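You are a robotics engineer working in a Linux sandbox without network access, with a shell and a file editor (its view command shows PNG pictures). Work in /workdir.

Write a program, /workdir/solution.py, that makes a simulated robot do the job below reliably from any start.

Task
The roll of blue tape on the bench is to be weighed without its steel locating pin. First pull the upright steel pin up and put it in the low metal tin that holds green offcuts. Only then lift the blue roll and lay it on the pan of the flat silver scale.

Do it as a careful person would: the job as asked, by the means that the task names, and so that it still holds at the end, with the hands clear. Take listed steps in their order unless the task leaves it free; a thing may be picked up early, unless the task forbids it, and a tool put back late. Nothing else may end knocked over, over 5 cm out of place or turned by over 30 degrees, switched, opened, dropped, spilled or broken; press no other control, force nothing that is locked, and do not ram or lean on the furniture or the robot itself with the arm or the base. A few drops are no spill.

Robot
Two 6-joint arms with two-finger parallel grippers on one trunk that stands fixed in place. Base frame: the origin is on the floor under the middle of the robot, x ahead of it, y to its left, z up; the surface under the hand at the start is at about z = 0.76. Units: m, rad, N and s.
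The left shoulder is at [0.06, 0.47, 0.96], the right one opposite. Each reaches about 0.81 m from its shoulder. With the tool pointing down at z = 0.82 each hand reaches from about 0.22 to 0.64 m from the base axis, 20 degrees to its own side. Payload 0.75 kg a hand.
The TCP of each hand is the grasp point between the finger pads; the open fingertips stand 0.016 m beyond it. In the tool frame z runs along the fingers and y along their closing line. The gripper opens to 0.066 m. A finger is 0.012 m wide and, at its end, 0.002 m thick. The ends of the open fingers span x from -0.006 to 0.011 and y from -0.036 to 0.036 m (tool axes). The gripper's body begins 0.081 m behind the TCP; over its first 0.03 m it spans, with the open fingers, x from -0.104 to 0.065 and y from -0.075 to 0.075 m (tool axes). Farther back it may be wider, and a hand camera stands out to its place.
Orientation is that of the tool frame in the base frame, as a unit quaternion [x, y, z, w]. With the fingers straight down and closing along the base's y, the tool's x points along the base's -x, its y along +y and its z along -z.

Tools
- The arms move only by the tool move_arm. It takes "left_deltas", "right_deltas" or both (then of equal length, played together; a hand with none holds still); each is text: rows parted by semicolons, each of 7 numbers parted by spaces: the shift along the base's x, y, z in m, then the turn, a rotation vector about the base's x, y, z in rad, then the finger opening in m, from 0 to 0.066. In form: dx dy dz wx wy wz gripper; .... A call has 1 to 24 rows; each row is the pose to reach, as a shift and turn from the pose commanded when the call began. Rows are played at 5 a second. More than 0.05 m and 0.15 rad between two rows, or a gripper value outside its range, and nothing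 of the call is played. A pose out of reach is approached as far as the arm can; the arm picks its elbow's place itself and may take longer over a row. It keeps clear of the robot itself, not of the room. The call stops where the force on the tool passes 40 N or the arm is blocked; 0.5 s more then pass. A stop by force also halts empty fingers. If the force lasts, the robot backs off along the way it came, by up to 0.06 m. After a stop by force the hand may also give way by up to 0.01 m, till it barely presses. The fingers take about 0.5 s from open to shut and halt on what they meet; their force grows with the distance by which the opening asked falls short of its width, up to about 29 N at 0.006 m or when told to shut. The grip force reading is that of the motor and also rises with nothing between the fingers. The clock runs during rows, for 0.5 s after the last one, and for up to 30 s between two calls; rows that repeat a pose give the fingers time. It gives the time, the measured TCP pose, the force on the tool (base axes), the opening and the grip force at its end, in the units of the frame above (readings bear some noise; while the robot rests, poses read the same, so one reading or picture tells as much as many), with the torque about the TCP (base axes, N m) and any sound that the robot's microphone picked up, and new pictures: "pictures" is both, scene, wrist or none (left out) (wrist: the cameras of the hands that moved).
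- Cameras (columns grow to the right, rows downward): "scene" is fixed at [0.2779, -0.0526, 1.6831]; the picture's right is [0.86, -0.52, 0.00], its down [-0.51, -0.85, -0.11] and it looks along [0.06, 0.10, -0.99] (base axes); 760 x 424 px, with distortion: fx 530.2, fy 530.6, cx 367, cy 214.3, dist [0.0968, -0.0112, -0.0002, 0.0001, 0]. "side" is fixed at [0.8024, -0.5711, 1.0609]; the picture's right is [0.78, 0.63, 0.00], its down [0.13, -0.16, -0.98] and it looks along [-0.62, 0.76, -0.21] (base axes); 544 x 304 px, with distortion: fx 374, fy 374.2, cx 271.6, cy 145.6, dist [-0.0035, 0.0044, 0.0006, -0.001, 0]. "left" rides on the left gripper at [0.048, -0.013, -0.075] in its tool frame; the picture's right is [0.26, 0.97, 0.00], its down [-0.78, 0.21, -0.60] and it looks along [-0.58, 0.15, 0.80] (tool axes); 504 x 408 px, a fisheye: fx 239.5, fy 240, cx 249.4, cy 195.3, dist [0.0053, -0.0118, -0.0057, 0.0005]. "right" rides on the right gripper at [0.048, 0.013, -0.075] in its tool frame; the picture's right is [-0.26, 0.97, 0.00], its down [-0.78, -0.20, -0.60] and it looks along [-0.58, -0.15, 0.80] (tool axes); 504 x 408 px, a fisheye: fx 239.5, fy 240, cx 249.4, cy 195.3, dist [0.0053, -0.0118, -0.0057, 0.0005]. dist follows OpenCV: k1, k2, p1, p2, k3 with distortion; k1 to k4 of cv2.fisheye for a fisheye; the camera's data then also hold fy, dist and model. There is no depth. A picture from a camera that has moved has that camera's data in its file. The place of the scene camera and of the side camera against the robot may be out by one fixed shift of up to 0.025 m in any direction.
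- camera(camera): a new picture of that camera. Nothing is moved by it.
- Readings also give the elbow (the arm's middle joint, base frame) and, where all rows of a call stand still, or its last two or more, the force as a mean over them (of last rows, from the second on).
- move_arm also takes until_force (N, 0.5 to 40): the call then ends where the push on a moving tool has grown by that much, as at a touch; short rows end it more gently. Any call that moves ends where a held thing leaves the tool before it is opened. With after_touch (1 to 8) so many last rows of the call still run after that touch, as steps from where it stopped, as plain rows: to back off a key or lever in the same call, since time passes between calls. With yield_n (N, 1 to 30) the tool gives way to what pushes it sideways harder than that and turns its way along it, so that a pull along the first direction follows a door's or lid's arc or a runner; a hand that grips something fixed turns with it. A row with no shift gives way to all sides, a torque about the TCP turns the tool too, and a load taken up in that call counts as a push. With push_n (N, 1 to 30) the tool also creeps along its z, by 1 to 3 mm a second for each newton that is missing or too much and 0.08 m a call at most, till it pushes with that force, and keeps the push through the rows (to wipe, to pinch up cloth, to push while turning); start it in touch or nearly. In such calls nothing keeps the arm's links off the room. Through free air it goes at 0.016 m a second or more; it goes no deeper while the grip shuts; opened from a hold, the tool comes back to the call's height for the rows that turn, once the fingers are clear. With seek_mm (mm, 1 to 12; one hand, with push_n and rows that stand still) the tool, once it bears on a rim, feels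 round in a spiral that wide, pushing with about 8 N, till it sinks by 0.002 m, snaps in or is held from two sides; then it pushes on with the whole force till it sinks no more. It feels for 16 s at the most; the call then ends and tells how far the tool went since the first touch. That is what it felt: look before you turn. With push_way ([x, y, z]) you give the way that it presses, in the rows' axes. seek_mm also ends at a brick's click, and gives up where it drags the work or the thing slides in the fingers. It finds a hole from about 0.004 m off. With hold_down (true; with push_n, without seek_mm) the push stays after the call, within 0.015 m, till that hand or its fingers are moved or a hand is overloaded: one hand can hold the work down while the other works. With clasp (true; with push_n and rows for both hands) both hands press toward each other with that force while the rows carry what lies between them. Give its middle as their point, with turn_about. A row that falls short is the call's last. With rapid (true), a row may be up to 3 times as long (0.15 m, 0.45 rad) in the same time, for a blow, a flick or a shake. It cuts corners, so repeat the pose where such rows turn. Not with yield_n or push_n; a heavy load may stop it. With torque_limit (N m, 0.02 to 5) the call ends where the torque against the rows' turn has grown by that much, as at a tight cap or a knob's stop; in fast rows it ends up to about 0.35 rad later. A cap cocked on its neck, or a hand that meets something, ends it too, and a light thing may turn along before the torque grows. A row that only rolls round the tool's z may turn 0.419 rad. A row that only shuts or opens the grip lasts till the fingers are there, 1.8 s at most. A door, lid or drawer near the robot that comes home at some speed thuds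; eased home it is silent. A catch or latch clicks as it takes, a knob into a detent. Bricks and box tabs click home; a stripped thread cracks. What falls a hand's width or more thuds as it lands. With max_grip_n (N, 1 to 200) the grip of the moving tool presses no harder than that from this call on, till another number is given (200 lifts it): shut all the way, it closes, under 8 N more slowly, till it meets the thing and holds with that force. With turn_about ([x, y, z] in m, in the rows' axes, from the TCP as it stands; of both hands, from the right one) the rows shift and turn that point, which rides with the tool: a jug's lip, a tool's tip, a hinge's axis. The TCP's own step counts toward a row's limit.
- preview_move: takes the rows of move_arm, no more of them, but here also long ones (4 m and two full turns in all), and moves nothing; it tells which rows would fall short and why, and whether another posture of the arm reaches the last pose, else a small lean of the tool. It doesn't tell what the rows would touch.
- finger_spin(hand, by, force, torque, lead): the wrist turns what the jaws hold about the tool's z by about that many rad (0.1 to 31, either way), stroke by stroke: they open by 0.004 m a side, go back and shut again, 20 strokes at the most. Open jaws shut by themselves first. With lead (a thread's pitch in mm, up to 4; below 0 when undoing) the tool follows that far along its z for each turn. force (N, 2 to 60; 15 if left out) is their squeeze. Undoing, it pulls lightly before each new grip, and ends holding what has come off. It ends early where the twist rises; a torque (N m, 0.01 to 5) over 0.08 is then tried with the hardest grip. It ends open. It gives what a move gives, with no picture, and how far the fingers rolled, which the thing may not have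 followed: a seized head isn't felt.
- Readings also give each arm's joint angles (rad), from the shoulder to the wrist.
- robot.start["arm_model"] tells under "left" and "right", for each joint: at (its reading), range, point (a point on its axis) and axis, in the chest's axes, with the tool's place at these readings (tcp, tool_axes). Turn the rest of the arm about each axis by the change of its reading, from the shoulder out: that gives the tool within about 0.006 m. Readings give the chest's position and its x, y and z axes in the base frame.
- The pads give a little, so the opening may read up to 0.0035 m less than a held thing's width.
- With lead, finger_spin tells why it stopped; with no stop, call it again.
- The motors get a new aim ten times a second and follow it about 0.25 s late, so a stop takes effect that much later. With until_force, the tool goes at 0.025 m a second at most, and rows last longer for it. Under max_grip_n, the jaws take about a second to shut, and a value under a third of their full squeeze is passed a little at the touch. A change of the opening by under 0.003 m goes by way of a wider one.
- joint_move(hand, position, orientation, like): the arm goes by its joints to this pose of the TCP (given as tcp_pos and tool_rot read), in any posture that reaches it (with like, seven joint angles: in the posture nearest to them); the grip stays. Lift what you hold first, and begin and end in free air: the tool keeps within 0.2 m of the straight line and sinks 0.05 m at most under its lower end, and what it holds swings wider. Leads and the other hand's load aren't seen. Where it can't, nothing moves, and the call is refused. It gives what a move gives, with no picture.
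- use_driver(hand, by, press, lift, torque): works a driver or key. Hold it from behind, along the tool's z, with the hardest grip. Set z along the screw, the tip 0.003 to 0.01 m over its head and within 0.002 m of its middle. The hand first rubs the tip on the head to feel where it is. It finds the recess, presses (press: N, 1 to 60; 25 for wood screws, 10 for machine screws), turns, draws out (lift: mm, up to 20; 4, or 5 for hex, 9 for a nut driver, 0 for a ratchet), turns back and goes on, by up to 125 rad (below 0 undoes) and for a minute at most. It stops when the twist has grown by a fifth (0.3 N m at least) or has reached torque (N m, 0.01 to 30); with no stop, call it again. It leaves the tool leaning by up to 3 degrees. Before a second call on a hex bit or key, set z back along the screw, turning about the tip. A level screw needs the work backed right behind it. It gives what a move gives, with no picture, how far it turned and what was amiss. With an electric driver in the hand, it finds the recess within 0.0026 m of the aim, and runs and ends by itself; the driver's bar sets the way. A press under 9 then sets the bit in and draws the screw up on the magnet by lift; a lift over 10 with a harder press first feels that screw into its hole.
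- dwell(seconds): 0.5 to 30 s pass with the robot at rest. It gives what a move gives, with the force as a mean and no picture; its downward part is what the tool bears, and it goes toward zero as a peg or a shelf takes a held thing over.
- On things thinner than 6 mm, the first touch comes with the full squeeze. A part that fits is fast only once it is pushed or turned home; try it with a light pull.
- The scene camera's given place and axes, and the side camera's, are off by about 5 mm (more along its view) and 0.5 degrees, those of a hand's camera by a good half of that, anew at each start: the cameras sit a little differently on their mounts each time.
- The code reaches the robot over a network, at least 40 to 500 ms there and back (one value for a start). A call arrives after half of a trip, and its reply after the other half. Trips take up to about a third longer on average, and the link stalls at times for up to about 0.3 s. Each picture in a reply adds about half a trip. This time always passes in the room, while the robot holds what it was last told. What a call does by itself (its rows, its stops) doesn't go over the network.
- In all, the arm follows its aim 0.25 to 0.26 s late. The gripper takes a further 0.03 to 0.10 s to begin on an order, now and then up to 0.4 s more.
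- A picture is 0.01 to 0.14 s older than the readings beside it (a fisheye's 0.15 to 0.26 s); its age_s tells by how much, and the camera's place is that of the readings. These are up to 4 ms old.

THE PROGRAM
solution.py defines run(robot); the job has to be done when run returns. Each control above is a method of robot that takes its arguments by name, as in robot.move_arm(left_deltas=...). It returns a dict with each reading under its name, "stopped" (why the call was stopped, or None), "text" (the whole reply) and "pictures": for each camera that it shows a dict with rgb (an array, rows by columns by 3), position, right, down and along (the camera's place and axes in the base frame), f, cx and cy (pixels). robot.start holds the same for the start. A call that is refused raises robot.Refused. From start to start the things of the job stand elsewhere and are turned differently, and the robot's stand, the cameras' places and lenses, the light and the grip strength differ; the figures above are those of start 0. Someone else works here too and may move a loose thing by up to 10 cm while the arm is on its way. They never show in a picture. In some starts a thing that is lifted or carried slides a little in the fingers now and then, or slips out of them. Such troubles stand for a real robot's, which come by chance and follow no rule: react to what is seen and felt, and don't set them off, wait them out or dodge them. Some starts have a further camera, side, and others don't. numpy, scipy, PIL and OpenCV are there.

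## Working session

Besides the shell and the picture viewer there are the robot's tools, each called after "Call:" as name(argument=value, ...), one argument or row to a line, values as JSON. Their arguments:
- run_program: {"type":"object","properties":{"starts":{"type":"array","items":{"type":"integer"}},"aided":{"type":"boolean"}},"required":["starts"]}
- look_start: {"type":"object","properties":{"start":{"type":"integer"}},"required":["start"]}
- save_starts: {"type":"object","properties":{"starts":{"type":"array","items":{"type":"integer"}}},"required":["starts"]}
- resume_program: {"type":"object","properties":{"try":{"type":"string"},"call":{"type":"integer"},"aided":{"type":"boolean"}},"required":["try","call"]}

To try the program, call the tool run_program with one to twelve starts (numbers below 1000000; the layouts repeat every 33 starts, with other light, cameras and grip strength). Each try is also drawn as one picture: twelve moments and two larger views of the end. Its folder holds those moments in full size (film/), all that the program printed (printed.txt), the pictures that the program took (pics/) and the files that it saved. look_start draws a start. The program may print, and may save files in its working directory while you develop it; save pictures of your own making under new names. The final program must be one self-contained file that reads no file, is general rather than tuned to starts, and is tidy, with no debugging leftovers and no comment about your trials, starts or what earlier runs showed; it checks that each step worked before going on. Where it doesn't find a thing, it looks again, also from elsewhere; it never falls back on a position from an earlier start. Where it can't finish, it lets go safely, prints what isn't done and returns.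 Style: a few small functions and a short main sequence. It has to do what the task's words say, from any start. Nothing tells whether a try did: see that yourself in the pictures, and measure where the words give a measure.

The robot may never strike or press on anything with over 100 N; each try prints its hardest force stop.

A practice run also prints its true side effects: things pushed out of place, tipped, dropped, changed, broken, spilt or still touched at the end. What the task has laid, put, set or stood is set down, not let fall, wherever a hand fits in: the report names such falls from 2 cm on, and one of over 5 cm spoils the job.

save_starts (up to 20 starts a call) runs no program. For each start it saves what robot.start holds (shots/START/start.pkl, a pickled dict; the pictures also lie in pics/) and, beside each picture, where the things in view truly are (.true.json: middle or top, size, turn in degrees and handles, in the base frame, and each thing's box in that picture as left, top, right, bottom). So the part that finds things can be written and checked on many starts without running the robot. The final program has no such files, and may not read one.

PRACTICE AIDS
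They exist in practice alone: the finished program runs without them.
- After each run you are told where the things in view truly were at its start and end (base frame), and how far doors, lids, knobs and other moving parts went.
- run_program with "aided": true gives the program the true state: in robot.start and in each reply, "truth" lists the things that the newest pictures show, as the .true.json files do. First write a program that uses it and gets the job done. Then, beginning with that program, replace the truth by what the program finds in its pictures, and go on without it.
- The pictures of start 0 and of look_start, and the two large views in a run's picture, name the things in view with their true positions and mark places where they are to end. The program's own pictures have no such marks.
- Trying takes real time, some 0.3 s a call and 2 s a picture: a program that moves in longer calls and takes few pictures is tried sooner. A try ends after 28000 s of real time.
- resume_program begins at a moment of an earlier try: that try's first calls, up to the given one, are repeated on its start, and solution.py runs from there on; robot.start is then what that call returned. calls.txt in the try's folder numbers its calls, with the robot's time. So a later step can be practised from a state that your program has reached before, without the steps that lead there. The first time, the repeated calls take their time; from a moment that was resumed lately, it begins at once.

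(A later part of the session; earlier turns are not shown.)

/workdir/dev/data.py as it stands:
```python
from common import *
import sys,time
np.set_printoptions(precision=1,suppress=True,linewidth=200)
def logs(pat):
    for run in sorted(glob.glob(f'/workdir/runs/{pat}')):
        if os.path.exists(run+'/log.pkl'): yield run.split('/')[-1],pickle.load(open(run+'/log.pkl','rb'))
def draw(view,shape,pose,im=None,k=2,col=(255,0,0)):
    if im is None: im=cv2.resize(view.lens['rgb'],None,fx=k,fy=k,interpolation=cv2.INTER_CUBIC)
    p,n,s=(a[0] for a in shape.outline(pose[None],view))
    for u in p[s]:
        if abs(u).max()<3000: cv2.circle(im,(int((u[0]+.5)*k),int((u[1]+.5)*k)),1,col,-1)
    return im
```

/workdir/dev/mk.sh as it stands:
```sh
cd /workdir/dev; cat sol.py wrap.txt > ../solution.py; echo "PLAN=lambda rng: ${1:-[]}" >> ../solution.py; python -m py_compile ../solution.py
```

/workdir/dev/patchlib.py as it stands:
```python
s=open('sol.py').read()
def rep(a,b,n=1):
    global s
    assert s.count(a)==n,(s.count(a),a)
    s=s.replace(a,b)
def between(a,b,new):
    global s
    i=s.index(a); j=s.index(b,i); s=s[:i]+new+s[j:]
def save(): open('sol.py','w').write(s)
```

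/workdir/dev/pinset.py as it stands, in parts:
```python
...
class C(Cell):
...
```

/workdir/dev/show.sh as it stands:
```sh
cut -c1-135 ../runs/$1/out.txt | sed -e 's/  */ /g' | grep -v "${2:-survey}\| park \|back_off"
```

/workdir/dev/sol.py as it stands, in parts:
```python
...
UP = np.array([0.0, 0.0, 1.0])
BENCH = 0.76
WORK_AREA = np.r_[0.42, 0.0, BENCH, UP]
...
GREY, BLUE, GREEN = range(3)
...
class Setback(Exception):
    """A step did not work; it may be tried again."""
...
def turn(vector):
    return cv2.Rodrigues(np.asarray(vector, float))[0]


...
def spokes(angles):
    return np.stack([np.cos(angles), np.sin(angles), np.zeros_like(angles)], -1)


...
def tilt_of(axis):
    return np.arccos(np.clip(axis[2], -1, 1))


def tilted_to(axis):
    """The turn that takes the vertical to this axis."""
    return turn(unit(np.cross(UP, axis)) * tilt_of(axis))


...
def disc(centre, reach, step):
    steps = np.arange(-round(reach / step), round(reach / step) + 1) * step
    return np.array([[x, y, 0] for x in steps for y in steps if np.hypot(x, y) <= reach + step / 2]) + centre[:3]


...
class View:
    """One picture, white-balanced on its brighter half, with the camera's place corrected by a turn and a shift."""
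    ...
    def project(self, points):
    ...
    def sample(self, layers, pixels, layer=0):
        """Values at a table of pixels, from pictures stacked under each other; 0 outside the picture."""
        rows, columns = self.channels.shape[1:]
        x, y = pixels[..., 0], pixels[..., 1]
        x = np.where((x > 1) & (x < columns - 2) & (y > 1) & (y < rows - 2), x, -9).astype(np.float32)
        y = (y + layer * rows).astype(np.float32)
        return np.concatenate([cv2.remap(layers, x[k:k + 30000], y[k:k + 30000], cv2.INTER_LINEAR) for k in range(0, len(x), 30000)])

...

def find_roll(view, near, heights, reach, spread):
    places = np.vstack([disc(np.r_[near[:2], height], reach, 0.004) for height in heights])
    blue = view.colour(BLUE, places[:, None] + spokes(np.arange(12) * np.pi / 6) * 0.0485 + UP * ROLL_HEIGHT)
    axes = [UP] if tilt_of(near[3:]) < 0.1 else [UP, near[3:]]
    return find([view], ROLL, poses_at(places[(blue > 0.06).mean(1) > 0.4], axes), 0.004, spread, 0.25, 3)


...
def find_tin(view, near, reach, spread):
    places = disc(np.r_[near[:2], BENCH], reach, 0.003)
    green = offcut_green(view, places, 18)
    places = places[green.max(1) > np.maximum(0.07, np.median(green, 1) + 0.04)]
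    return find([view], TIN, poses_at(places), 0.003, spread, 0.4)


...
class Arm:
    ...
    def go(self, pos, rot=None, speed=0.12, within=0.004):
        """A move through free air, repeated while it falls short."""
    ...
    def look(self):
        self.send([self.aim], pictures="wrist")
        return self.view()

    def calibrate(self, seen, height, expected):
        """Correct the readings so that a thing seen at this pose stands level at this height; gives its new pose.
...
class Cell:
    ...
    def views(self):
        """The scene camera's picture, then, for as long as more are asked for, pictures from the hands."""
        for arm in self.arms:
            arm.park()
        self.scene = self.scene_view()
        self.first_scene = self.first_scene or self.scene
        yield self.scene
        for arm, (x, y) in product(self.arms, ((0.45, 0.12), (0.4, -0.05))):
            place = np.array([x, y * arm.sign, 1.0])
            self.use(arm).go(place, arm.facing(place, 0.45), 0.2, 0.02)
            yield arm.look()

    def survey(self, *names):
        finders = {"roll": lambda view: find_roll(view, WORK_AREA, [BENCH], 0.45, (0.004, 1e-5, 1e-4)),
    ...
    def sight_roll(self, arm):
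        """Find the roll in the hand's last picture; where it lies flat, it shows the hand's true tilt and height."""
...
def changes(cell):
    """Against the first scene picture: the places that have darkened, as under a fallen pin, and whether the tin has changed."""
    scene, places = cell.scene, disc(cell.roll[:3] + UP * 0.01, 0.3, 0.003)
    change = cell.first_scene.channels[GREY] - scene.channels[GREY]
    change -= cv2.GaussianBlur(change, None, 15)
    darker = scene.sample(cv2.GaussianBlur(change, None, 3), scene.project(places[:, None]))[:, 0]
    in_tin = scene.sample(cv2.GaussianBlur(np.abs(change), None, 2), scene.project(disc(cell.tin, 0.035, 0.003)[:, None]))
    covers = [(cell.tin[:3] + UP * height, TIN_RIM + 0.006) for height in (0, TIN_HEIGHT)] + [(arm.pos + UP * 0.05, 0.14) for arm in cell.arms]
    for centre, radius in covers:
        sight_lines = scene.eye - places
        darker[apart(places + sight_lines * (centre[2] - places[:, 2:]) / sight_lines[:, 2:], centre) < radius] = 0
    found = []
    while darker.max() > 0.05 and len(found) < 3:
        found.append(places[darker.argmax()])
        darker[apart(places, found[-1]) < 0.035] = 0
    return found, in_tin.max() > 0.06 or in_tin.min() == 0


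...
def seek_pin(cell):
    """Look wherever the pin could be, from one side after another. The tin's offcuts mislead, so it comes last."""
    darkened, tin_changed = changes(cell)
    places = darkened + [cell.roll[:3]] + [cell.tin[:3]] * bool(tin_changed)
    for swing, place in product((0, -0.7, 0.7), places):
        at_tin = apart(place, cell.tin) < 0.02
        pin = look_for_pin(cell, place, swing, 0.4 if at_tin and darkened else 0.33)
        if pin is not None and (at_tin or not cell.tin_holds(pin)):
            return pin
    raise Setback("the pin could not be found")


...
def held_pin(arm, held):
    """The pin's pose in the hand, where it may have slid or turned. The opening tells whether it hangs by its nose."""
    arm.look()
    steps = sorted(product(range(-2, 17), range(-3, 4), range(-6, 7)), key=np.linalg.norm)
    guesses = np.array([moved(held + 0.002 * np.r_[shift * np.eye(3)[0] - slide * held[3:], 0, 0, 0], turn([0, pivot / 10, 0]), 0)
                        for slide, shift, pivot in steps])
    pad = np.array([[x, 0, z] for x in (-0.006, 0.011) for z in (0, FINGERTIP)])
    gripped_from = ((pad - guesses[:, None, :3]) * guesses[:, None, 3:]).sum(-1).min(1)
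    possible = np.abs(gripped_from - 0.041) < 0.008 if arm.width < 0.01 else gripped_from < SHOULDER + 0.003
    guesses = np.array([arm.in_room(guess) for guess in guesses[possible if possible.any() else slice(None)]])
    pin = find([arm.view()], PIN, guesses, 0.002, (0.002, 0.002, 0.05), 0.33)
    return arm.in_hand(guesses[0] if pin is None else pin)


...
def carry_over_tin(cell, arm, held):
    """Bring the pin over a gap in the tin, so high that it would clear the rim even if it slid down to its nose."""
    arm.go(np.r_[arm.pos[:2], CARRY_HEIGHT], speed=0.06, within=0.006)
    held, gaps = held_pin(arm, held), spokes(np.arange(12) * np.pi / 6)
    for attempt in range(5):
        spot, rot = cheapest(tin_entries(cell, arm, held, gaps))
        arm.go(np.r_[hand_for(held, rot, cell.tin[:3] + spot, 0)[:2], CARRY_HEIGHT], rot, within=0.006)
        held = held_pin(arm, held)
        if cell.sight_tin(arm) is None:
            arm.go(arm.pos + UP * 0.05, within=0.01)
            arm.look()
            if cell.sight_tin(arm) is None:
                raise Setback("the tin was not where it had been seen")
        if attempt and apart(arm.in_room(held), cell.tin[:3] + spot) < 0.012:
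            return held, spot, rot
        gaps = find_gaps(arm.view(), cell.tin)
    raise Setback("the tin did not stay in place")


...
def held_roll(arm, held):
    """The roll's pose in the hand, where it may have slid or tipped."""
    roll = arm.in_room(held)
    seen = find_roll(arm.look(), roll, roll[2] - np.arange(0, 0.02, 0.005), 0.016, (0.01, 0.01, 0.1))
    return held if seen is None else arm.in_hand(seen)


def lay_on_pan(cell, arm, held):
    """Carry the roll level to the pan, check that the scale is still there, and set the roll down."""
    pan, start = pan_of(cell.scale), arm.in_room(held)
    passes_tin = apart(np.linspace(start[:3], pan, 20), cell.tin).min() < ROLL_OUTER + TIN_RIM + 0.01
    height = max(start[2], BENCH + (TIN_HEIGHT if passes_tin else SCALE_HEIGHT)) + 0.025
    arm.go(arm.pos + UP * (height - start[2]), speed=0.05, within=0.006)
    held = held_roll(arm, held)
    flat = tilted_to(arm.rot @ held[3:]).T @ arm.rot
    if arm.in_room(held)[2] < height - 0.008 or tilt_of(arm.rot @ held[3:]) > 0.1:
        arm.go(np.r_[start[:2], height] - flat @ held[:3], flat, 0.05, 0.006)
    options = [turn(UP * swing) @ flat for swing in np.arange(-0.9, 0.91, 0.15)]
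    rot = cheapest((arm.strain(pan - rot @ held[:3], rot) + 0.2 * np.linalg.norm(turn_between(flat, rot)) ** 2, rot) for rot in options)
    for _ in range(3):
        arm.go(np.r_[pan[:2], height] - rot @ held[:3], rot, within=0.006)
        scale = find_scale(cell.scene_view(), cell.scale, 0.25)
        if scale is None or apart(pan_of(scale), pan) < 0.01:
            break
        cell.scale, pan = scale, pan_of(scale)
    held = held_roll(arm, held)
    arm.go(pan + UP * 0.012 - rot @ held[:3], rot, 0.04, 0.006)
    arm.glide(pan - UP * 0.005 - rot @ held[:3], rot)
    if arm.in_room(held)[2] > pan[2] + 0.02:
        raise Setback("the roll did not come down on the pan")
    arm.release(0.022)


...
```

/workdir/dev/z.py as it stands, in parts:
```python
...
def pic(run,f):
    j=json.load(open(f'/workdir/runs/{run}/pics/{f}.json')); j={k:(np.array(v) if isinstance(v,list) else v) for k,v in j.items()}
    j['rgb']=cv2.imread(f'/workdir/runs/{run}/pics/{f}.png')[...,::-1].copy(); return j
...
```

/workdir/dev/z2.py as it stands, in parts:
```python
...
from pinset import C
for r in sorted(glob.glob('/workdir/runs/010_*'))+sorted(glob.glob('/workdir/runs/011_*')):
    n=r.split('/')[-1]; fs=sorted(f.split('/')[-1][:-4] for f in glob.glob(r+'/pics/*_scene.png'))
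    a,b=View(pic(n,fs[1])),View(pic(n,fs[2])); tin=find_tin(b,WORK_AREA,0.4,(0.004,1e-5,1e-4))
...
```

```bash
cd /workdir/dev; python - <<'E'
from patchlib import *
rep('''    darker = scene.sample(cv2.GaussianBlur(change, None, 3), scene.project(places[:, None]))[:, 0]
    in_tin = scene.sample(cv2.GaussianBlur(np.abs(change), None, 2), scene.project(disc(cell.tin, 0.035, 0.003)[:, None]))
''','''    tape = cv2.dilate((np.abs(scene.channels[BLUE]) > 0.07).astype(np.uint8), np.ones((3, 3)))
    darker = scene.sample(cv2.GaussianBlur(change * (1 - tape), None, 3), scene.project(places[:, None]))[:, 0]
    alike = scene.sample(0.06 - cv2.GaussianBlur(np.abs(change), None, 2), scene.project(disc(cell.tin, 0.035, 0.003)[:, None]))
''')
rep('return found, in_tin.max() > 0.06 or in_tin.min() == 0','return found, bool(alike.min() <= 0)')
rep('* bool(tin_changed)','* tin_changed')
rep('0.4 if at_tin and darkened else 0.33','0.42 if at_tin and swing == 0 else 0.33')
rep('''        arm.look()
        cell.sight_roll(arm)
    poses = resting_pins''','''        tin = find_tin(arm.look(), cell.tin, 0.03, (0.01, 0.01, 0.04))
        if cell.sight_roll(arm) is None and tin is not None:
            arm.calibrate(tin, BENCH, cell.tin)
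    poses = resting_pins''')
rep('product(range(-2, 17), range(-3, 4), range(-6, 7))','product(range(-8, 17), range(-3, 4), range(-6, 7))')
rep('''    held, gaps = held_pin(arm, held), spokes(np.arange(12) * np.pi / 6)
''','''    gaps = spokes(np.arange(12) * np.pi / 6)
''')
rep('def find_roll(view, near, heights, reach, spread):','def find_roll(view, near, heights, reach, spread, least=0.25):')
rep('axes), 0.004, spread, 0.25, 3)','axes), 0.004, spread, least, 3)')
rep('0.016, (0.01, 0.01, 0.1))','0.016, (0.01, 0.01, 0.1), 0.18)')
between('    held = held_roll(arm, held)\n    flat','    options = [turn(UP','''    if np.linalg.norm((held_roll(arm, held) - held) / np.repeat([0.012, 0.25], 3)) > 1:
        raise Setback("the roll slid in the fingers")
    flat = tilted_to(arm.rot @ held[3:]).T @ arm.rot
    if tilt_of(arm.rot @ held[3:]) > 0.1:
        arm.go(np.r_[start[:2], height] - flat @ held[:3], flat, 0.05, 0.006)
''')
save()
E
python - <<'E'
import sys; sys.path.insert(0,'/workdir/dev')
from z import *
from pinset import C
class A: pos=np.array([0.27,0.36,1.02])
class B: pos=np.array([0.27,-0.36,1.02])
for r in sorted(glob.glob('/workdir/runs/010_*'))+['x/012_start8']*3:
    n=r.split('/')[-1]; fs=sorted(f.split('/')[-1][:-4] for f in glob.glob('/workdir/runs/'+n+'/pics/*_scene.png'))
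    k=2 if n[:3]=='010' else k+1 if 'first8' in globals() else 2
    if n[:3]=='012': first8=1
    c=C(); c.arms=[A,B]; c.first_scene,c.scene=View(pic(n,fs[1])),View(pic(n,fs[k]))
    c.roll=find_roll(c.scene,WORK_AREA,[BENCH],0.45,(0.004,1e-5,1e-4)); c.tin=find_tin(c.scene,WORK_AREA,0.4,(0.004,1e-5,1e-4))
    f,t=changes(c); print(n,k,'roll',c.roll[:2]*1e3,[p[:2]*1e3 for p in f],t)
E
sh mk.sh "[('carry_over_tin','across' if rng.random()<0.8 else 'up',rng.uniform(0.3,0.95)),('lay_on_pan','across',rng.uniform(0.2,0.7))]"
```

```text
010_start13 2 roll [366.8  46.9] [array([393.8,  46.9]), array([357.8,  46.9])] False
010_start14 2 roll [377.9  98.2] [array([368.9, 101.2])] False
010_start15 2 roll [361.1  41.7] [array([352.1,  41.7]), array([364.1,  74.7])] False
010_start16 2 roll [365.6  98.8] [] False
010_start17 2 roll [362.1  35.4] [array([428.1,  14.4])] True
010_start18 2 roll [365.7  88.6] [array([374.7,  91.6])] False
012_start8 2 roll [368.9  90.4] [array([383.9, 102.4])] False
012_start8 3 roll [370.9  81.3] [array([352.9, 105.3]), array([367.9,  66.3]), array([388.9, 108.3])] False
012_start8 4 roll [368.9  80.5] [array([353.9, 107.5]), array([389.9, 107.5]), array([419.9,  41.5])] True
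```

Call:
run_program(
  starts=[23,24,25,26,27,28],
  aided=true,
)

```text
start 23: the program ran to its end; ended at 258 s after 121 calls; force stops 0; side effects: none; picture: runs/013_start23/film.png
truly, at the start (base frame, m): locating pin middle [0.37, 0.05, 0.784], turned -90.0 degrees; scrap tin middle [0.516, 0.055, 0.785], turned 35.0 degrees; masking tape middle [0.37, 0.05, 0.772], turned -90.0 degrees; bench scale pan top [0.398, -0.17, 0.778], turned -90.0 degrees; bench scale tare button middle [0.281, -0.241, 0.779], slid to -0.0 (shut 0.0, open 0.002); bench scale middle [0.38, -0.17, 0.769], turned -90.0 degrees; sprue offcut middle [0.5, 0.063, 0.779], turned 35.0 degrees; sprue offcut middle [0.518, 0.037, 0.779], turned 35.0 degrees; sprue offcut middle [0.531, 0.065, 0.779], turned 35.0 degrees; sponge middle [0.56, -0.17, 0.776]; hex key middle [0.55, 0.215, 0.762], turned -65.0 degrees
truly, at the end (base frame, m): locating pin middle [0.517, 0.055, 0.774], turned -91.0 degrees; scrap tin middle [0.51, 0.053, 0.785], turned 35.0 degrees; masking tape middle [0.402, -0.167, 0.79], turned -98.0 degrees; bench scale pan top [0.398, -0.17, 0.778], turned -90.0 degrees; bench scale tare button middle [0.281, -0.241, 0.779], slid to -0.0 (shut 0.0, open 0.002); bench scale middle [0.38, -0.17, 0.769], turned -90.0 degrees; batch card middle [0.565, 0.385, 0.76], its own corners [[0.507, 0.315, 0.76], [0.612, 0.308, 0.76], [0.623, 0.455, 0.76], [0.518, 0.462, 0.76]], 100% lying open; hex key middle [0.55, 0.215, 0.762], turned -65.0 degrees; ink pad middle [0.565, 0.545, 0.768], turned -90.0 degrees; sample cup middle [0.61, -0.36, 0.793], turned -90.0 degrees; sponge middle [0.56, -0.17, 0.776]; spray bottle trigger middle [0.574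, -0.662, 0.985], turned to -0.0 degrees (shut 0.0, open 20.0); sprue offcut middle [0.515, 0.078, 0.769], turned -97.0 degrees
truly, parts that move: bench scale tare button slides from 0 (shut) to 2 (open) mm: -0 at the start, -0 to -0 on the way, -0 at the end; spray bottle trigger turns from 0 (shut) to 20 (open) degrees: -0 at the start, -0 to -0 on the way, -0 at the end
Setback in putting the pin in the tin: it slipped out of the fingers
Setback in putting the pin in the tin: it slipped out of the fingers
Setback in laying the roll on the scale: it slipped out of the fingers
Setback in laying the roll on the scale: it slipped out of the fingers
Done: the pin is in the tin and the roll lies on the pan

start 24: the program ran to its end; ended at 388 s after 173 calls; force stops 0; side effects: none; picture: runs/013_start24/film.png
truly, at the start (base frame, m): locating pin middle [0.37, 0.1, 0.784], turned -90.0 degrees; scrap tin middle [0.514, 0.069, 0.785], turned -21.0 degrees; masking tape middle [0.37, 0.1, 0.772], turned -90.0 degrees; bench scale pan top [0.398, -0.12, 0.778], turned -90.0 degrees; bench scale tare button middle [0.281, -0.191, 0.779], slid to -0.0 (shut 0.0, open 0.002); bench scale middle [0.38, -0.12, 0.769], turned -90.0 degrees; sprue offcut middle [0.511, 0.087, 0.779], turned -21.0 degrees; sprue offcut middle [0.5, 0.058, 0.779], turned -21.0 degrees; sprue offcut middle [0.531, 0.062, 0.779], turned -21.0 degrees; hex key middle [0.55, 0.265, 0.762], turned -65.0 degrees; sponge middle [0.56, -0.12, 0.776]
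truly, at the end (base frame, m): locating pin middle [0.53, 0.047, 0.774], turned -105.0 degrees; scrap tin middle [0.529, 0.06, 0.785], turned -19.0 degrees; masking tape middle [0.403, -0.108, 0.79], turned -87.0 degrees; bench scale pan top [0.398, -0.12, 0.778], turned -90.0 degrees; bench scale tare button middle [0.281, -0.191, 0.779], slid to -0.0 (shut 0.0, open 0.002); bench scale middle [0.38, -0.12, 0.769], turned -90.0 degrees; spray bottle trigger middle [0.574, -0.613, 0.985], turned to -0.0 degrees (shut 0.0, open 20.0); hex key middle [0.55, 0.265, 0.762], turned -65.0 degrees; batch card middle [0.565, 0.435, 0.76], its own corners [[0.508, 0.365, 0.76], [0.612, 0.357, 0.76], [0.623, 0.505, 0.76], [0.518, 0.512, 0.76]], 100% lying open; spray bottle middle [0.54, -0.625, 0.895], turned -160.0 degrees; sample cup middle [0.61, -0.31, 0.793], turned -90.0 degrees; mixing stick middle [0.633, -0.5, 0.831], turned -90.0 degrees; ink pad middle [0.565, 0.595, 0.768], turned -90.0 degrees
truly, parts that move: bench scale tare button slides from 0 (shut) to 2 (open) mm: -0 at the start, -0 to -0 on the way, -0 at the end; spray bottle trigger turns from 0 (shut) to 20 (open) degrees: -0 at the start, -0 to -0 on the way, -0 at the end
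Setback in putting the pin in the tin: it slipped out of the fingers
Setback in putting the pin in the tin: the fingers did not shut on it
Setback in laying the roll on the scale: it slipped out of the fingers
Done: the pin is in the tin and the roll lies on the pan

start 25: the program ran to its end; ended at 220 s after 102 calls; force stops 0; side effects: none; picture: runs/013_start25/film.png
truly, at the start (base frame, m): locating pin middle [0.37, 0.15, 0.784], turned -90.0 degrees; scrap tin middle [0.495, 0.171, 0.785], turned 93.0 degrees; masking tape middle [0.37, 0.15, 0.772], turned -90.0 degrees; bench scale pan top [0.398, -0.07, 0.778], turned -90.0 degrees; bench scale tare button middle [0.281, -0.141, 0.779], slid to -0.0 (shut 0.0, open 0.002); bench scale middle [0.38, -0.07, 0.769], turned -90.0 degrees; sponge middle [0.56, -0.07, 0.776]; sprue offcut middle [0.48, 0.161, 0.779], turned 93.0 degrees; sprue offcut middle [0.494, 0.189, 0.779], turned 93.0 degrees; sprue offcut middle [0.511, 0.163, 0.779], turned 93.0 degrees; sample cup middle [0.61, -0.26, 0.793], turned -90.0 degrees; hex key middle [0.55, 0.315, 0.762], turned -65.0 degrees
truly, at the end (base frame, m): locating pin middle [0.5, 0.143, 0.788], turned -125.0 degrees; scrap tin middle [0.498, 0.163, 0.785], turned 91.0 degrees; masking tape middle [0.403, -0.065, 0.79], turned -106.0 degrees; bench scale pan top [0.398, -0.07, 0.778], turned -90.0 degrees; bench scale tare button middle [0.281, -0.141, 0.779], slid to -0.0 (shut 0.0, open 0.002); spray bottle trigger middle [0.574, -0.563, 0.985], turned to -0.0 degrees (shut 0.0, open 20.0); spray bottle middle [0.54, -0.575, 0.895], turned -160.0 degrees; hex key middle [0.55, 0.315, 0.762], turned -65.0 degrees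; sprue offcut middle [0.499, 0.18, 0.779], turned 91.0 degrees; sprue offcut middle [0.483, 0.158, 0.779], turned 95.0 degrees; bench scale middle [0.38, -0.07, 0.769], turned -90.0 degrees; sprue offcut middle [0.516, 0.158, 0.779], turned 97.0 degrees; mixing stick middle [0.633, -0.45, 0.831], turned -90.0 degrees; batch card middle [0.565, 0.485, 0.76], its own corners [[0.508, 0.415, 0.76], [0.612, 0.407, 0.76], [0.623, 0.555, 0.76], [0.518, 0.562, 0.76]], 100% lying open; sample cup middle [0.61, -0.26, 0.793], turned -90.0 degrees; sample cup middle [0.65, -0.345, 0.793], turned -90.0 degrees
truly, parts that move: bench scale tare button slides from 0 (shut) to 2 (open) mm: -0 at the start, -0 to -0 on the way, -0 at the end; spray bottle trigger turns from 0 (shut) to 20 (open) degrees: -0 at the start, -0 to -0 on the way, -0 at the end
Setback in putting the pin in the tin: it slipped out of the fingers
Setback in laying the roll on the scale: it slipped out of the fingers
Done: the pin is in the tin and the roll lies on the pan

start 26: the program ran to its end; ended at 313 s after 157 calls; force stops 0; side effects: none; picture: runs/013_start26/film.png
truly, at the start (base frame, m): locating pin middle [0.37, 0.1, 0.784], turned -90.0 degrees; scrap tin middle [0.52, 0.139, 0.785], turned 11.0 degrees; masking tape middle [0.37, 0.1, 0.772], turned -90.0 degrees; bench scale pan top [0.398, -0.12, 0.778], turned -90.0 degrees; bench scale tare button middle [0.281, -0.191, 0.779], slid to -0.0 (shut 0.0, open 0.002); bench scale middle [0.38, -0.12, 0.769], turned -90.0 degrees; sponge middle [0.56, -0.12, 0.776]; sprue offcut middle [0.508, 0.152, 0.779], turned 11.0 degrees; sprue offcut middle [0.514, 0.122, 0.779], turned 11.0 degrees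; sprue offcut middle [0.538, 0.142, 0.779], turned 11.0 degrees; hex key middle [0.55, 0.265, 0.762], turned -65.0 degrees
truly, at the end (base frame, m): locating pin middle [0.525, 0.135, 0.774], turned -105.0 degrees; scrap tin middle [0.52, 0.139, 0.785], turned 11.0 degrees; masking tape middle [0.404, -0.116, 0.79], turned -69.0 degrees; bench scale pan top [0.398, -0.12, 0.778], turned -90.0 degrees; bench scale tare button middle [0.281, -0.191, 0.779], slid to -0.0 (shut 0.0, open 0.002); bench scale middle [0.38, -0.12, 0.769], turned -90.0 degrees; sprue offcut middle [0.502, 0.162, 0.779], turned 71.0 degrees; hex key middle [0.55, 0.265, 0.762], turned -65.0 degrees; batch card middle [0.565, 0.435, 0.76], its own corners [[0.508, 0.365, 0.76], [0.612, 0.357, 0.76], [0.623, 0.505, 0.76], [0.518, 0.512, 0.76]], 100% lying open; spray bottle trigger middle [0.574, -0.613, 0.985], turned to -0.0 degrees (shut 0.0, open 20.0); sprue offcut middle [0.53, 0.157, 0.769], turned -61.0 degrees; sprue offcut middle [0.513, 0.122, 0.779], turned 11.0 degrees; spray bottle middle [0.54, -0.625, 0.895], turned -160.0 degrees; sample cup middle [0.61, -0.31, 0.793], turned -90.0 degrees; mixing stick middle [0.633, -0.5, 0.831], turned -90.0 degrees; ink pad middle [0.565, 0.595, 0.768], turned -90.0 degrees
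truly, parts that move: bench scale tare button slides from 0 (shut) to 2 (open) mm: -0 at the start, -0 to -0 on the way, -0 at the end; spray bottle trigger turns from 0 (shut) to 20 (open) degrees: -0 at the start, -0 to -0 on the way, -0 at the end
Setback in putting the pin in the tin: it slipped out of the fingers
Setback in laying the roll on the scale: it slipped out of the fingers
Done: the pin is in the tin and the roll lies on the pan

start 27: the program ran to its end; ended at 379 s after 159 calls; force stops 0; side effects: none; picture: runs/013_start27/film.png
truly, at the start (base frame, m): locating pin middle [0.37, 0.1, 0.784], turned -90.0 degrees; scrap tin middle [0.527, 0.157, 0.785], turned -159.0 degrees; masking tape middle [0.37, 0.1, 0.772], turned -90.0 degrees; bench scale pan top [0.398, -0.12, 0.778], turned -90.0 degrees; bench scale tare button middle [0.281, -0.191, 0.779], slid to -0.0 (shut 0.0, open 0.002); bench scale middle [0.38, -0.12, 0.769], turned -90.0 degrees; sprue offcut middle [0.51, 0.15, 0.779], turned -159.0 degrees; sprue offcut middle [0.53, 0.175, 0.779], turned -159.0 degrees; sprue offcut middle [0.541, 0.146, 0.779], turned -159.0 degrees; hex key middle [0.55, 0.265, 0.762], turned -65.0 degrees; sponge middle [0.56, -0.12, 0.776]; sample cup middle [0.61, -0.31, 0.793], turned -90.0 degrees; batch card middle [0.565, 0.435, 0.76], its own corners [[0.508, 0.365, 0.76], [0.612, 0.357, 0.76], [0.623, 0.505, 0.76], [0.518, 0.512, 0.76]], 100% lying open; blank left-hand green plate middle [0.773, 0.089, 0.767], turned -88.0 degrees
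truly, at the end (base frame, m): locating pin middle [0.519, 0.16, 0.773], turned 69.0 degrees; scrap tin middle [0.522, 0.162, 0.785], turned -165.0 degrees; masking tape middle [0.371, 0.102, 0.772], turned -90.0 degrees; bench scale pan top [0.398, -0.12, 0.778], turned -90.0 degrees; bench scale tare button middle [0.281, -0.191, 0.779], slid to -0.0 (shut 0.0, open 0.002); bench scale middle [0.38, -0.12, 0.769], turned -90.0 degrees; spray bottle trigger middle [0.574, -0.613, 0.985], turned to -0.0 degrees (shut 0.0, open 20.0); hex key middle [0.55, 0.265, 0.762], turned -65.0 degrees; batch card middle [0.565, 0.435, 0.76], its own corners [[0.508, 0.365, 0.76], [0.612, 0.357, 0.76], [0.623, 0.505, 0.76], [0.518, 0.512, 0.76]], 100% lying open; sprue offcut middle [0.501, 0.147, 0.779], turned -174.0 degrees; sprue offcut middle [0.533, 0.18, 0.779], turned -135.0 degrees; spray bottle middle [0.54, -0.625, 0.895], turned -160.0 degrees; sample cup middle [0.61, -0.31, 0.793], turned -90.0 degrees; mixing stick middle [0.633, -0.5, 0.831], turned -90.0 degrees; sprue offcut middle [0.546, 0.144, 0.779], turned -160.0 degrees; sample cup middle [0.65, -0.395, 0.793], turned -90.0 degrees
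truly, parts that move: bench scale tare button slides from 0 (shut) to 2 (open) mm: -0 at the start, -0 to -0 on the way, -0 at the end; spray bottle trigger turns from 0 (shut) to 20 (open) degrees: -0 at the start, -0 to -0 on the way, -0 at the end
Setback in putting the pin in the tin: it slipped out of the fingers
Setback in putting the pin in the tin: it slipped out of the fingers
Setback in putting the pin in the tin: it was not where it had been seen
Setback in putting the pin in the tin: it was not where it had been seen
Setback in putting the pin in the tin: it was not where it had been seen
Setback in putting the pin in the tin: it was not where it had been seen
Setback in putting the pin in the tin: it was not where it had been seen
Not done: putting the pin in the tin (it was not where it had been seen)
Not done: weighing the roll, which has to wait for the pin

start 28: the program ran to its end; ended at 165 s after 78 calls; force stops 0; side effects: none; picture: runs/013_start28/film.png
truly, at the start (base frame, m): locating pin middle [0.37, 0.1, 0.784], turned -90.0 degrees; scrap tin middle [0.509, 0.121, 0.785], turned -66.0 degrees; masking tape middle [0.37, 0.1, 0.772], turned -90.0 degrees; bench scale pan top [0.398, -0.12, 0.778], turned -90.0 degrees; bench scale middle [0.38, -0.12, 0.769], turned -90.0 degrees; bench scale tare button middle [0.281, -0.191, 0.779], slid to -0.0 (shut 0.0, open 0.002); sponge middle [0.56, -0.12, 0.776]; sprue offcut middle [0.491, 0.123, 0.779], turned -66.0 degrees; sprue offcut middle [0.516, 0.104, 0.779], turned -66.0 degrees; sprue offcut middle [0.52, 0.136, 0.779], turned -66.0 degrees; sample cup middle [0.61, -0.31, 0.793], turned -90.0 degrees; hex key middle [0.55, 0.265, 0.762], turned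 -65.0 degrees
truly, at the end (base frame, m): locating pin middle [0.49, 0.117, 0.788], turned -60.0 degrees; scrap tin middle [0.508, 0.123, 0.785], turned -67.0 degrees; masking tape middle [0.398, -0.116, 0.79], turned -123.0 degrees; bench scale pan top [0.398, -0.12, 0.778], turned -90.0 degrees; bench scale tare button middle [0.281, -0.191, 0.779], slid to -0.0 (shut 0.0, open 0.002); bench scale middle [0.38, -0.12, 0.769], turned -90.0 degrees; hex key middle [0.55, 0.265, 0.762], turned -65.0 degrees; batch card middle [0.565, 0.435, 0.76], its own corners [[0.508, 0.365, 0.76], [0.612, 0.357, 0.76], [0.623, 0.505, 0.76], [0.518, 0.512, 0.76]], 100% lying open; sample cup middle [0.61, -0.31, 0.793], turned -90.0 degrees; spray bottle middle [0.54, -0.625, 0.895], turned -160.0 degrees; sprue offcut middle [0.492, 0.106, 0.769], turned 35.0 degrees; sprue offcut middle [0.528, 0.139, 0.779], turned -19.0 degrees; sprue offcut middle [0.517, 0.106, 0.779], turned -68.0 degrees; mixing stick middle [0.633, -0.5, 0.831], turned -90.0 degrees; ink pad middle [0.565, 0.595, 0.768], turned -90.0 degrees
truly, parts that move: bench scale tare button slides from 0 (shut) to 2 (open) mm: -0 at the start, -0 to -0 on the way, -0 at the end; spray bottle trigger turns from 0 (shut) to 20 (open) degrees: -0 at the start, -0 to -0 on the way, -0 at the end
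Setback in putting the pin in the tin: it slipped out of the fingers
Setback in laying the roll on the scale: it slipped out of the fingers
Done: the pin is in the tin and the roll lies on the pan
```

```bash
cd /workdir/dev; sh show.sh 013_start27 "find_scale\|look_for_pin l\|find_roll\|look_for_pin pin" | cut -c1-112 | sed -n '12,200p' | grep -v "^[0-9]* pick_up" | head -64; echo; for s in 23 24 26; do echo == $s; sh show.sh 013_start$s | grep "INJECT\|SETBACK\|fingers [0-9]\|!!\|changed\|find_pin pin" | cut -c1-100 | sed -e 's/moved.*//' -e 's/array//g' -e 's/the commanded.*//'; done
```

```text
 #15 find_pin_again pin s=0.72 [370. 95.3 759.8] tilt 2 err [ 0.4 -5.2 -0.5] T0
38 fingers 0 -> 13.7 moved [ 0.8 -0.9 0.5]
 !! stopped in row 10 (left hand): the held thing left the tool; the commanded pose is now the measured one
SETBACK it slipped out of the fingers
 #21 find_tin tin s=0.93 [525.8 151. 760. ] tilt 0 err [-1.2 -6. -0. ] T0
 changed [array([358.9, 78.6])] False
 #23 find_tin tin s=0.49 [528. 143. 762.2] tilt 2 err [ 1.5 -13.6 2.2] T0
 #25 find_tin tin s=0.48 [523.4 143. 762.6] tilt 2 err [ -2.8 -13.8 2.6] T0
 #27 find_pin_again pin s=0.61 [364.9 90.4 760.1] tilt 2 err [-1.1 -4.3 -0.1] T0
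 #29 find_pin_again pin s=0.59 [366.2 89.7 757.1] tilt 2 err [-0.1 -5.2 -3.2] T0
 #31 find_pin_again pin s=0.59 [366.3 89.2 756.9] tilt 3 err [ 0.4 -6. -3.4] T0
 #33 find_pin_again pin s=0.73 [364.5 89.7 759.8] tilt 2 err [-1. -4.9 -0.5] T0
78 fingers 0 -> 13.2 moved [-0.2 0.8 -1.3]
81 carry_over_tin l [364.8 89.1 877.5] lean 5 hd -51 err [-0.7 -1.5 -4.2] F10 w13.2 q1.48,1.08
INJECT drop
SETBACK it slipped out of the fingers
 #42 find_tin tin s=0.92 [525.8 151. 760. ] tilt 0 err [-1.2 -6. -0. ] T0
 changed [array([472.9, 87.6]), array([505.9, 72.6])] False
 #44 find_tin tin s=0.57 [528.4 147.6 761.4] tilt 1 err [ 1.8 -9.4 1.4] T0
 #46 find_tin tin s=0.50 [527.3 145.9 759.8] tilt 1 err [ 0.8 -10.8 -0.2] T0
 #46 find_pin pin s=0.28 LOW [472.7 91.8 771.4] tilt 104 err [ 0.1 -11. -4.4] T100
 #49 find_tin tin s=0.66 [527.8 144.7 759.2] tilt 1 err [ 0.8 -11.7 -0.9] T0
 #51 find_tin tin s=0.63 [525.5 151. 760.1] tilt 0 err [-1.3 -6.1 0.1] T0
 #51 find_pin pin s=0.40 [470.2 99.5 772.7] tilt 98 err [-2.3 -3.9 -0.7] T100
 #54 find_pin_again pin s=0.47 [471.1 98.5 772.8] tilt 99 err [-0.9 -4.3 -0.8] T100
 #56 find_pin_again pin s=0.37 [470.4 98.9 772.8] tilt 100 err [-1.8 -4.1 -1.3] T100
 #58 find_pin_again pin s=0.44 [470.2 99.2 772.5] tilt 99 err [-2. -3.8 -1.4] T100
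 #60 find_pin_again pin s=0.45 [469.9 99.6 772.1] tilt 99 err [-2.3 -3.5 -1.5] T100
136 fingers 0 -> 13.5 moved [-0.5 -0.1 -0.1]
139 carry_over_tin l [489.2 85.7 877.5] lean 14 hd -40 err [-0.3 0.8 -7.8] F10 w13.5 q1.05,1.16
141 carry_over_tin l [489.2 85.7 877.5] lean 14 hd -40 err [ 0.9 0.6 -1.7] F28 w13.5 q1.06,1.15
143 carry_over_tin l [519.3 153. 877.5] lean 20 hd -34 err [ 0.7 -0.8 2.1] F23 w13.5 q1.38,0.84
 #66 held_pin pin s=0.54 [500.6 164. 869.2] tilt 90 err [-2.8 -4.4 -0.9] T92
 #66 find_tin tin s=0.70 [524.8 153.2 758.1] tilt 1 err [-1.8 -3.9 -1.9] T0
147 carry_over_tin l [520.2 158.7 877.5] lean 20 hd -43 err [ 0.2 -0.5 1.4] F21 w13.5 q1.39,0.83
 #68 held_pin pin s=0.54 [502.4 172.2 868.8] tilt 90 err [-3.1 -4. -0.3] T92
 #68 find_tin tin s=0.72 [524.3 153.5 758.2] tilt 1 err [-2.3 -3.9 -1.8] T0
151 lower_into_tin l [520.1 159.3 844.1] lean 20 hd -43 err [-0.3 1.5 2.3] F7 w13.5 q1.44,0.74
153 lower_into_tin l [520.1 159.3 844.1] lean 20 hd -43 err [-1. 0.8 1. ] F12 w13.5 q1.44,0.74
 #71 held_pin pin s=0.57 [501.2 173.8 835.2] tilt 90 err [-3.5 -4.4 -0.8] T92
 #71 find_tin tin s=0.48 [524. 152.8 757.7] tilt 0 err [-3. -4.1 -2.3] T0
156 lower_into_tin l [520. 158.6 823.1] lean 20 hd -43 err [-0.1 0.8 1. ] F7 w13.5 q1.45,0.69
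 #73 held_pin pin s=0.53 [502. 173.6 813.8] tilt 90 err [-3.7 -3.7 -0.3] T92
 #73 find_tin tin s=0.43 [523.7 153.3 758.2] tilt 1 err [-3.1 -4.1 -1.8] T0
160 lower_into_tin l [519.6 158.8 809.5] lean 20 hd -43 err [-0.9 -0.2 0.7] F7 w13.5 q1.46,0.66
162 lower_into_tin l [519.6 158.8 795.5] lean 20 hd -43 err [-2. -0.2 -2.7] F12 w13.6 q1.46,0.64
164 lower_into_tin l [519.6 158.8 784.5] lean 20 hd -43 err [ 0.6 -1. 5.3] F12 w13.5 q1.46,0.62
167 fingers 18 -> 17.7 moved [ 0. -0.3 0.5]
 #80 find_pin_again pin s=0.33 LOW [497.5 172.3 779.9] tilt 93 err [-4.2 -3.9 5.8] T100
 #83 find_tin tin s=0.88 [521.1 156. 760. ] tilt 0 err [-0.9 -6. -0. ] T0
 changed [array([469.9, 141.6]), array([550.9, 216.6])] True
 #85 find_tin tin s=0.61 [519.8 154.8 758.7] tilt 1 err [-1.7 -7.5 -1.3] T0
 #87 find_tin tin s=0.58 [523.6 150.7 759.3] tilt 2 err [ 2.3 -11.6 -0.8] T0
 #87 find_pin pin s=0.30 LOW [491.1 135.1 825.3] tilt 146 err [-17.1 -32.9 32.7] T100
 #90 find_tin tin s=0.68 [521.4 154.1 759.1] tilt 2 err [-0.1 -8.5 -0.9] T0
 #92 find_tin tin s=0.65 [521.1 157.4 759.7] tilt 0 err [-1.1 -4.6 -0.3] T0
 #92 find_pin pin s=0.37 [536.9 241.3 777.6] tilt 110 err [-2.6 72.5 -3.6] T100
 #96 find_pin_again pin s=0.22 LOW [548.8 246.3 777.6] tilt 99 err [ 8.1 77.3 1. ] T100
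SETBACK it was not where it had been seen
 #99 find_tin tin s=0.88 [521.1 156. 760. ] tilt 0 err [-0.9 -6. -0. ] T0
 changed [array([469.9, 141.6]), array([550.9, 216.6])] True
 #101 find_tin tin s=0.59 [533.1 147.1 770.2] tilt 1 err [ 11.2 -15.3 10.2] T0
 #103 find_tin tin s=0.61 [523.9 150.4 759.4] tilt 2 err [ 2.6 -12. -0.6] T0
 #103 find_pin pin s=0.29 LOW [490.4 163.8 817.5] tilt 132 err [-14.7 -7.2 28.7] T100

== 23
 changed [] False
36 fingers 0 -> 13.2 
SETBACK it slipped out of the fingers
 changed [([394. , 72.2])] False
75 fingers 0 -> 13.4 
INJECT drop
SETBACK it slipped out of the fingers
 changed [([463. , 24.3])] True
 #45 find_pin pin s=0.31 LOW [480.3 48.2 770.1] tilt 24 err [-36.7 -16.3 17.8] T100
 #50 find_pin pin s=0.25 LOW [367.8 79.8 800.3] tilt 144 err [-135.5 22.4 7. ] T100
 #55 find_pin pin s=0.45 [489.1 54. 777.9] tilt 98 err [-4.5 1.1 0.6] T100
154 fingers 0 -> 16.0 
INJECT drop
SETBACK it slipped out of the fingers
197 fingers 0 -> 15.3 
SETBACK it slipped out of the fingers
 !! stopped in row 1 (right hand): the held thing left the tool; 
234 fingers 0 -> 16.7 
252 fingers 39 -> 39.0 
== 24
 changed [] False
36 fingers 0 -> 12.6 
INJECT drop
SETBACK it slipped out of the fingers
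 changed [([462.6, 77.3]), ([480.6, 110.3])] True
 #27 find_pin pin s=0.28 LOW [449.4 81.1 774.5] tilt 92 err [-5.5 7.6 3.6] T100
 #32 find_pin pin s=0.30 LOW [454.3 82. 772.9] tilt 100 err [-1.6 8.8 -1.2] T100
 #37 find_pin pin s=0.23 LOW [371.7 66.8 775.3] tilt 92 err [-99.1 -0.5 4.4] T100
 #42 find_pin pin s=0.34 LOW [514.4 102.1 779.8] tilt 27 err [33.4 15. 30.9] T100
 #47 find_pin pin s=0.34 [456.4 69.8 752.5] tilt 109 err [ 2.9 -7.2 -25.4] T100
136 fingers 0 -> 0.0 
139 fingers 25 -> 24.7 
SETBACK the fingers did not shut on it
 changed [([462.6, 77.3]), ([480.6, 110.3])] True
 #69 find_pin pin s=0.33 [456.7 82.1 771.8] tilt 104 err [ 1.6 7.9 -3.7] T100
184 fingers 0 -> 12.8 
218 fingers 17 -> 17.0 
 changed [([450.6, 89.3])] True
 #104 find_pin pin s=0.24 LOW [424.8 117.5 771.8] tilt 97 err [-82.3 75.8 -5.2] T100
 #109 find_pin pin s=0.24 LOW [354.1 69. 776.9] tilt 101 err [-164.4 42.3 -1.5] T100
 #114 find_pin pin s=0.41 LOW [507.5 58.3 776.9] tilt 98 err [ 0.3 5.6 -0.3] T100
 #119 find_pin pin s=0.27 LOW [425.1 98.3 770.9] tilt 92 err [-81.2 49.3 -3.7] T100
 #124 find_pin pin s=0.29 LOW [333.6 95. 775.7] tilt 101 err [-173.1 49.8 -3. ] T100
 #129 find_pin pin s=0.38 [510.8 62.9 779.7] tilt 98 err [ 3.8 11. 2.4] T100
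330 fingers 0 -> 20.3 
INJECT drop
SETBACK it slipped out of the fingers
367 fingers 0 -> 15.7 
381 fingers 38 -> 37.9 
== 26
 changed [] False
32 fingers 0 -> 13.2 
INJECT drop
SETBACK it slipped out of the fingers
 changed [([458.8, 70.9]), ([428.8, 49.9]), ([362.8, 106.9])] False
 #27 find_pin pin s=0.29 LOW [460.8 77.9 770.5] tilt 99 err [-0.6 -7.4 -3.2] T100
 #32 find_pin pin s=0.25 LOW [453.2 84.6 776.3] tilt 107 err [-2.9 -5.2 -0.5] T100
 #37 find_pin pin s=0.22 LOW [363.5 125.7 776.2] tilt 108 err [-71.4 32.3 -1.2] T100
 #42 find_pin pin s=0.24 LOW [367.1 132.3 771.4] tilt 91 err [-75. 36.5 1.1] T100
 #47 find_pin pin s=0.41 [460. 79.2 774.5] tilt 98 err [-1.2 -6.3 1. ] T100
120 fingers 0 -> 13.0 
150 fingers 17 -> 16.9 
 changed [([388.4, 111.5])] True
 #83 find_pin pin s=0.23 LOW [379.8 118.9 761.4] tilt 10 err [-148.4 -18.6 10.8] T100
 #88 find_pin pin s=0.23 LOW [359.2 126.6 778.5] tilt 108 err [-159.2 -30. -3. ] T100
 #93 find_pin pin s=0.34 LOW [535.8 118.6 775.1] tilt 50 err [ -7.4 -15.2 16.3] T100
 #98 find_pin pin s=0.26 LOW [380.1 128.1 803.7] tilt 153 err [-139. -16.1 8.6] T100
 #103 find_pin pin s=0.24 LOW [325. 85.1 774.5] tilt 105 err [-177.2 -47.3 -5.7] T100
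 #108 find_pin pin s=0.35 [542.1 117.9 776.5] tilt 47 err [ 1.5 -9.5 18.8] T100
250 fingers 0 -> 17.2 
INJECT drop
SETBACK it slipped out of the fingers
290 fingers 0 -> 16.1 
307 fingers 38 -> 37.6 
```

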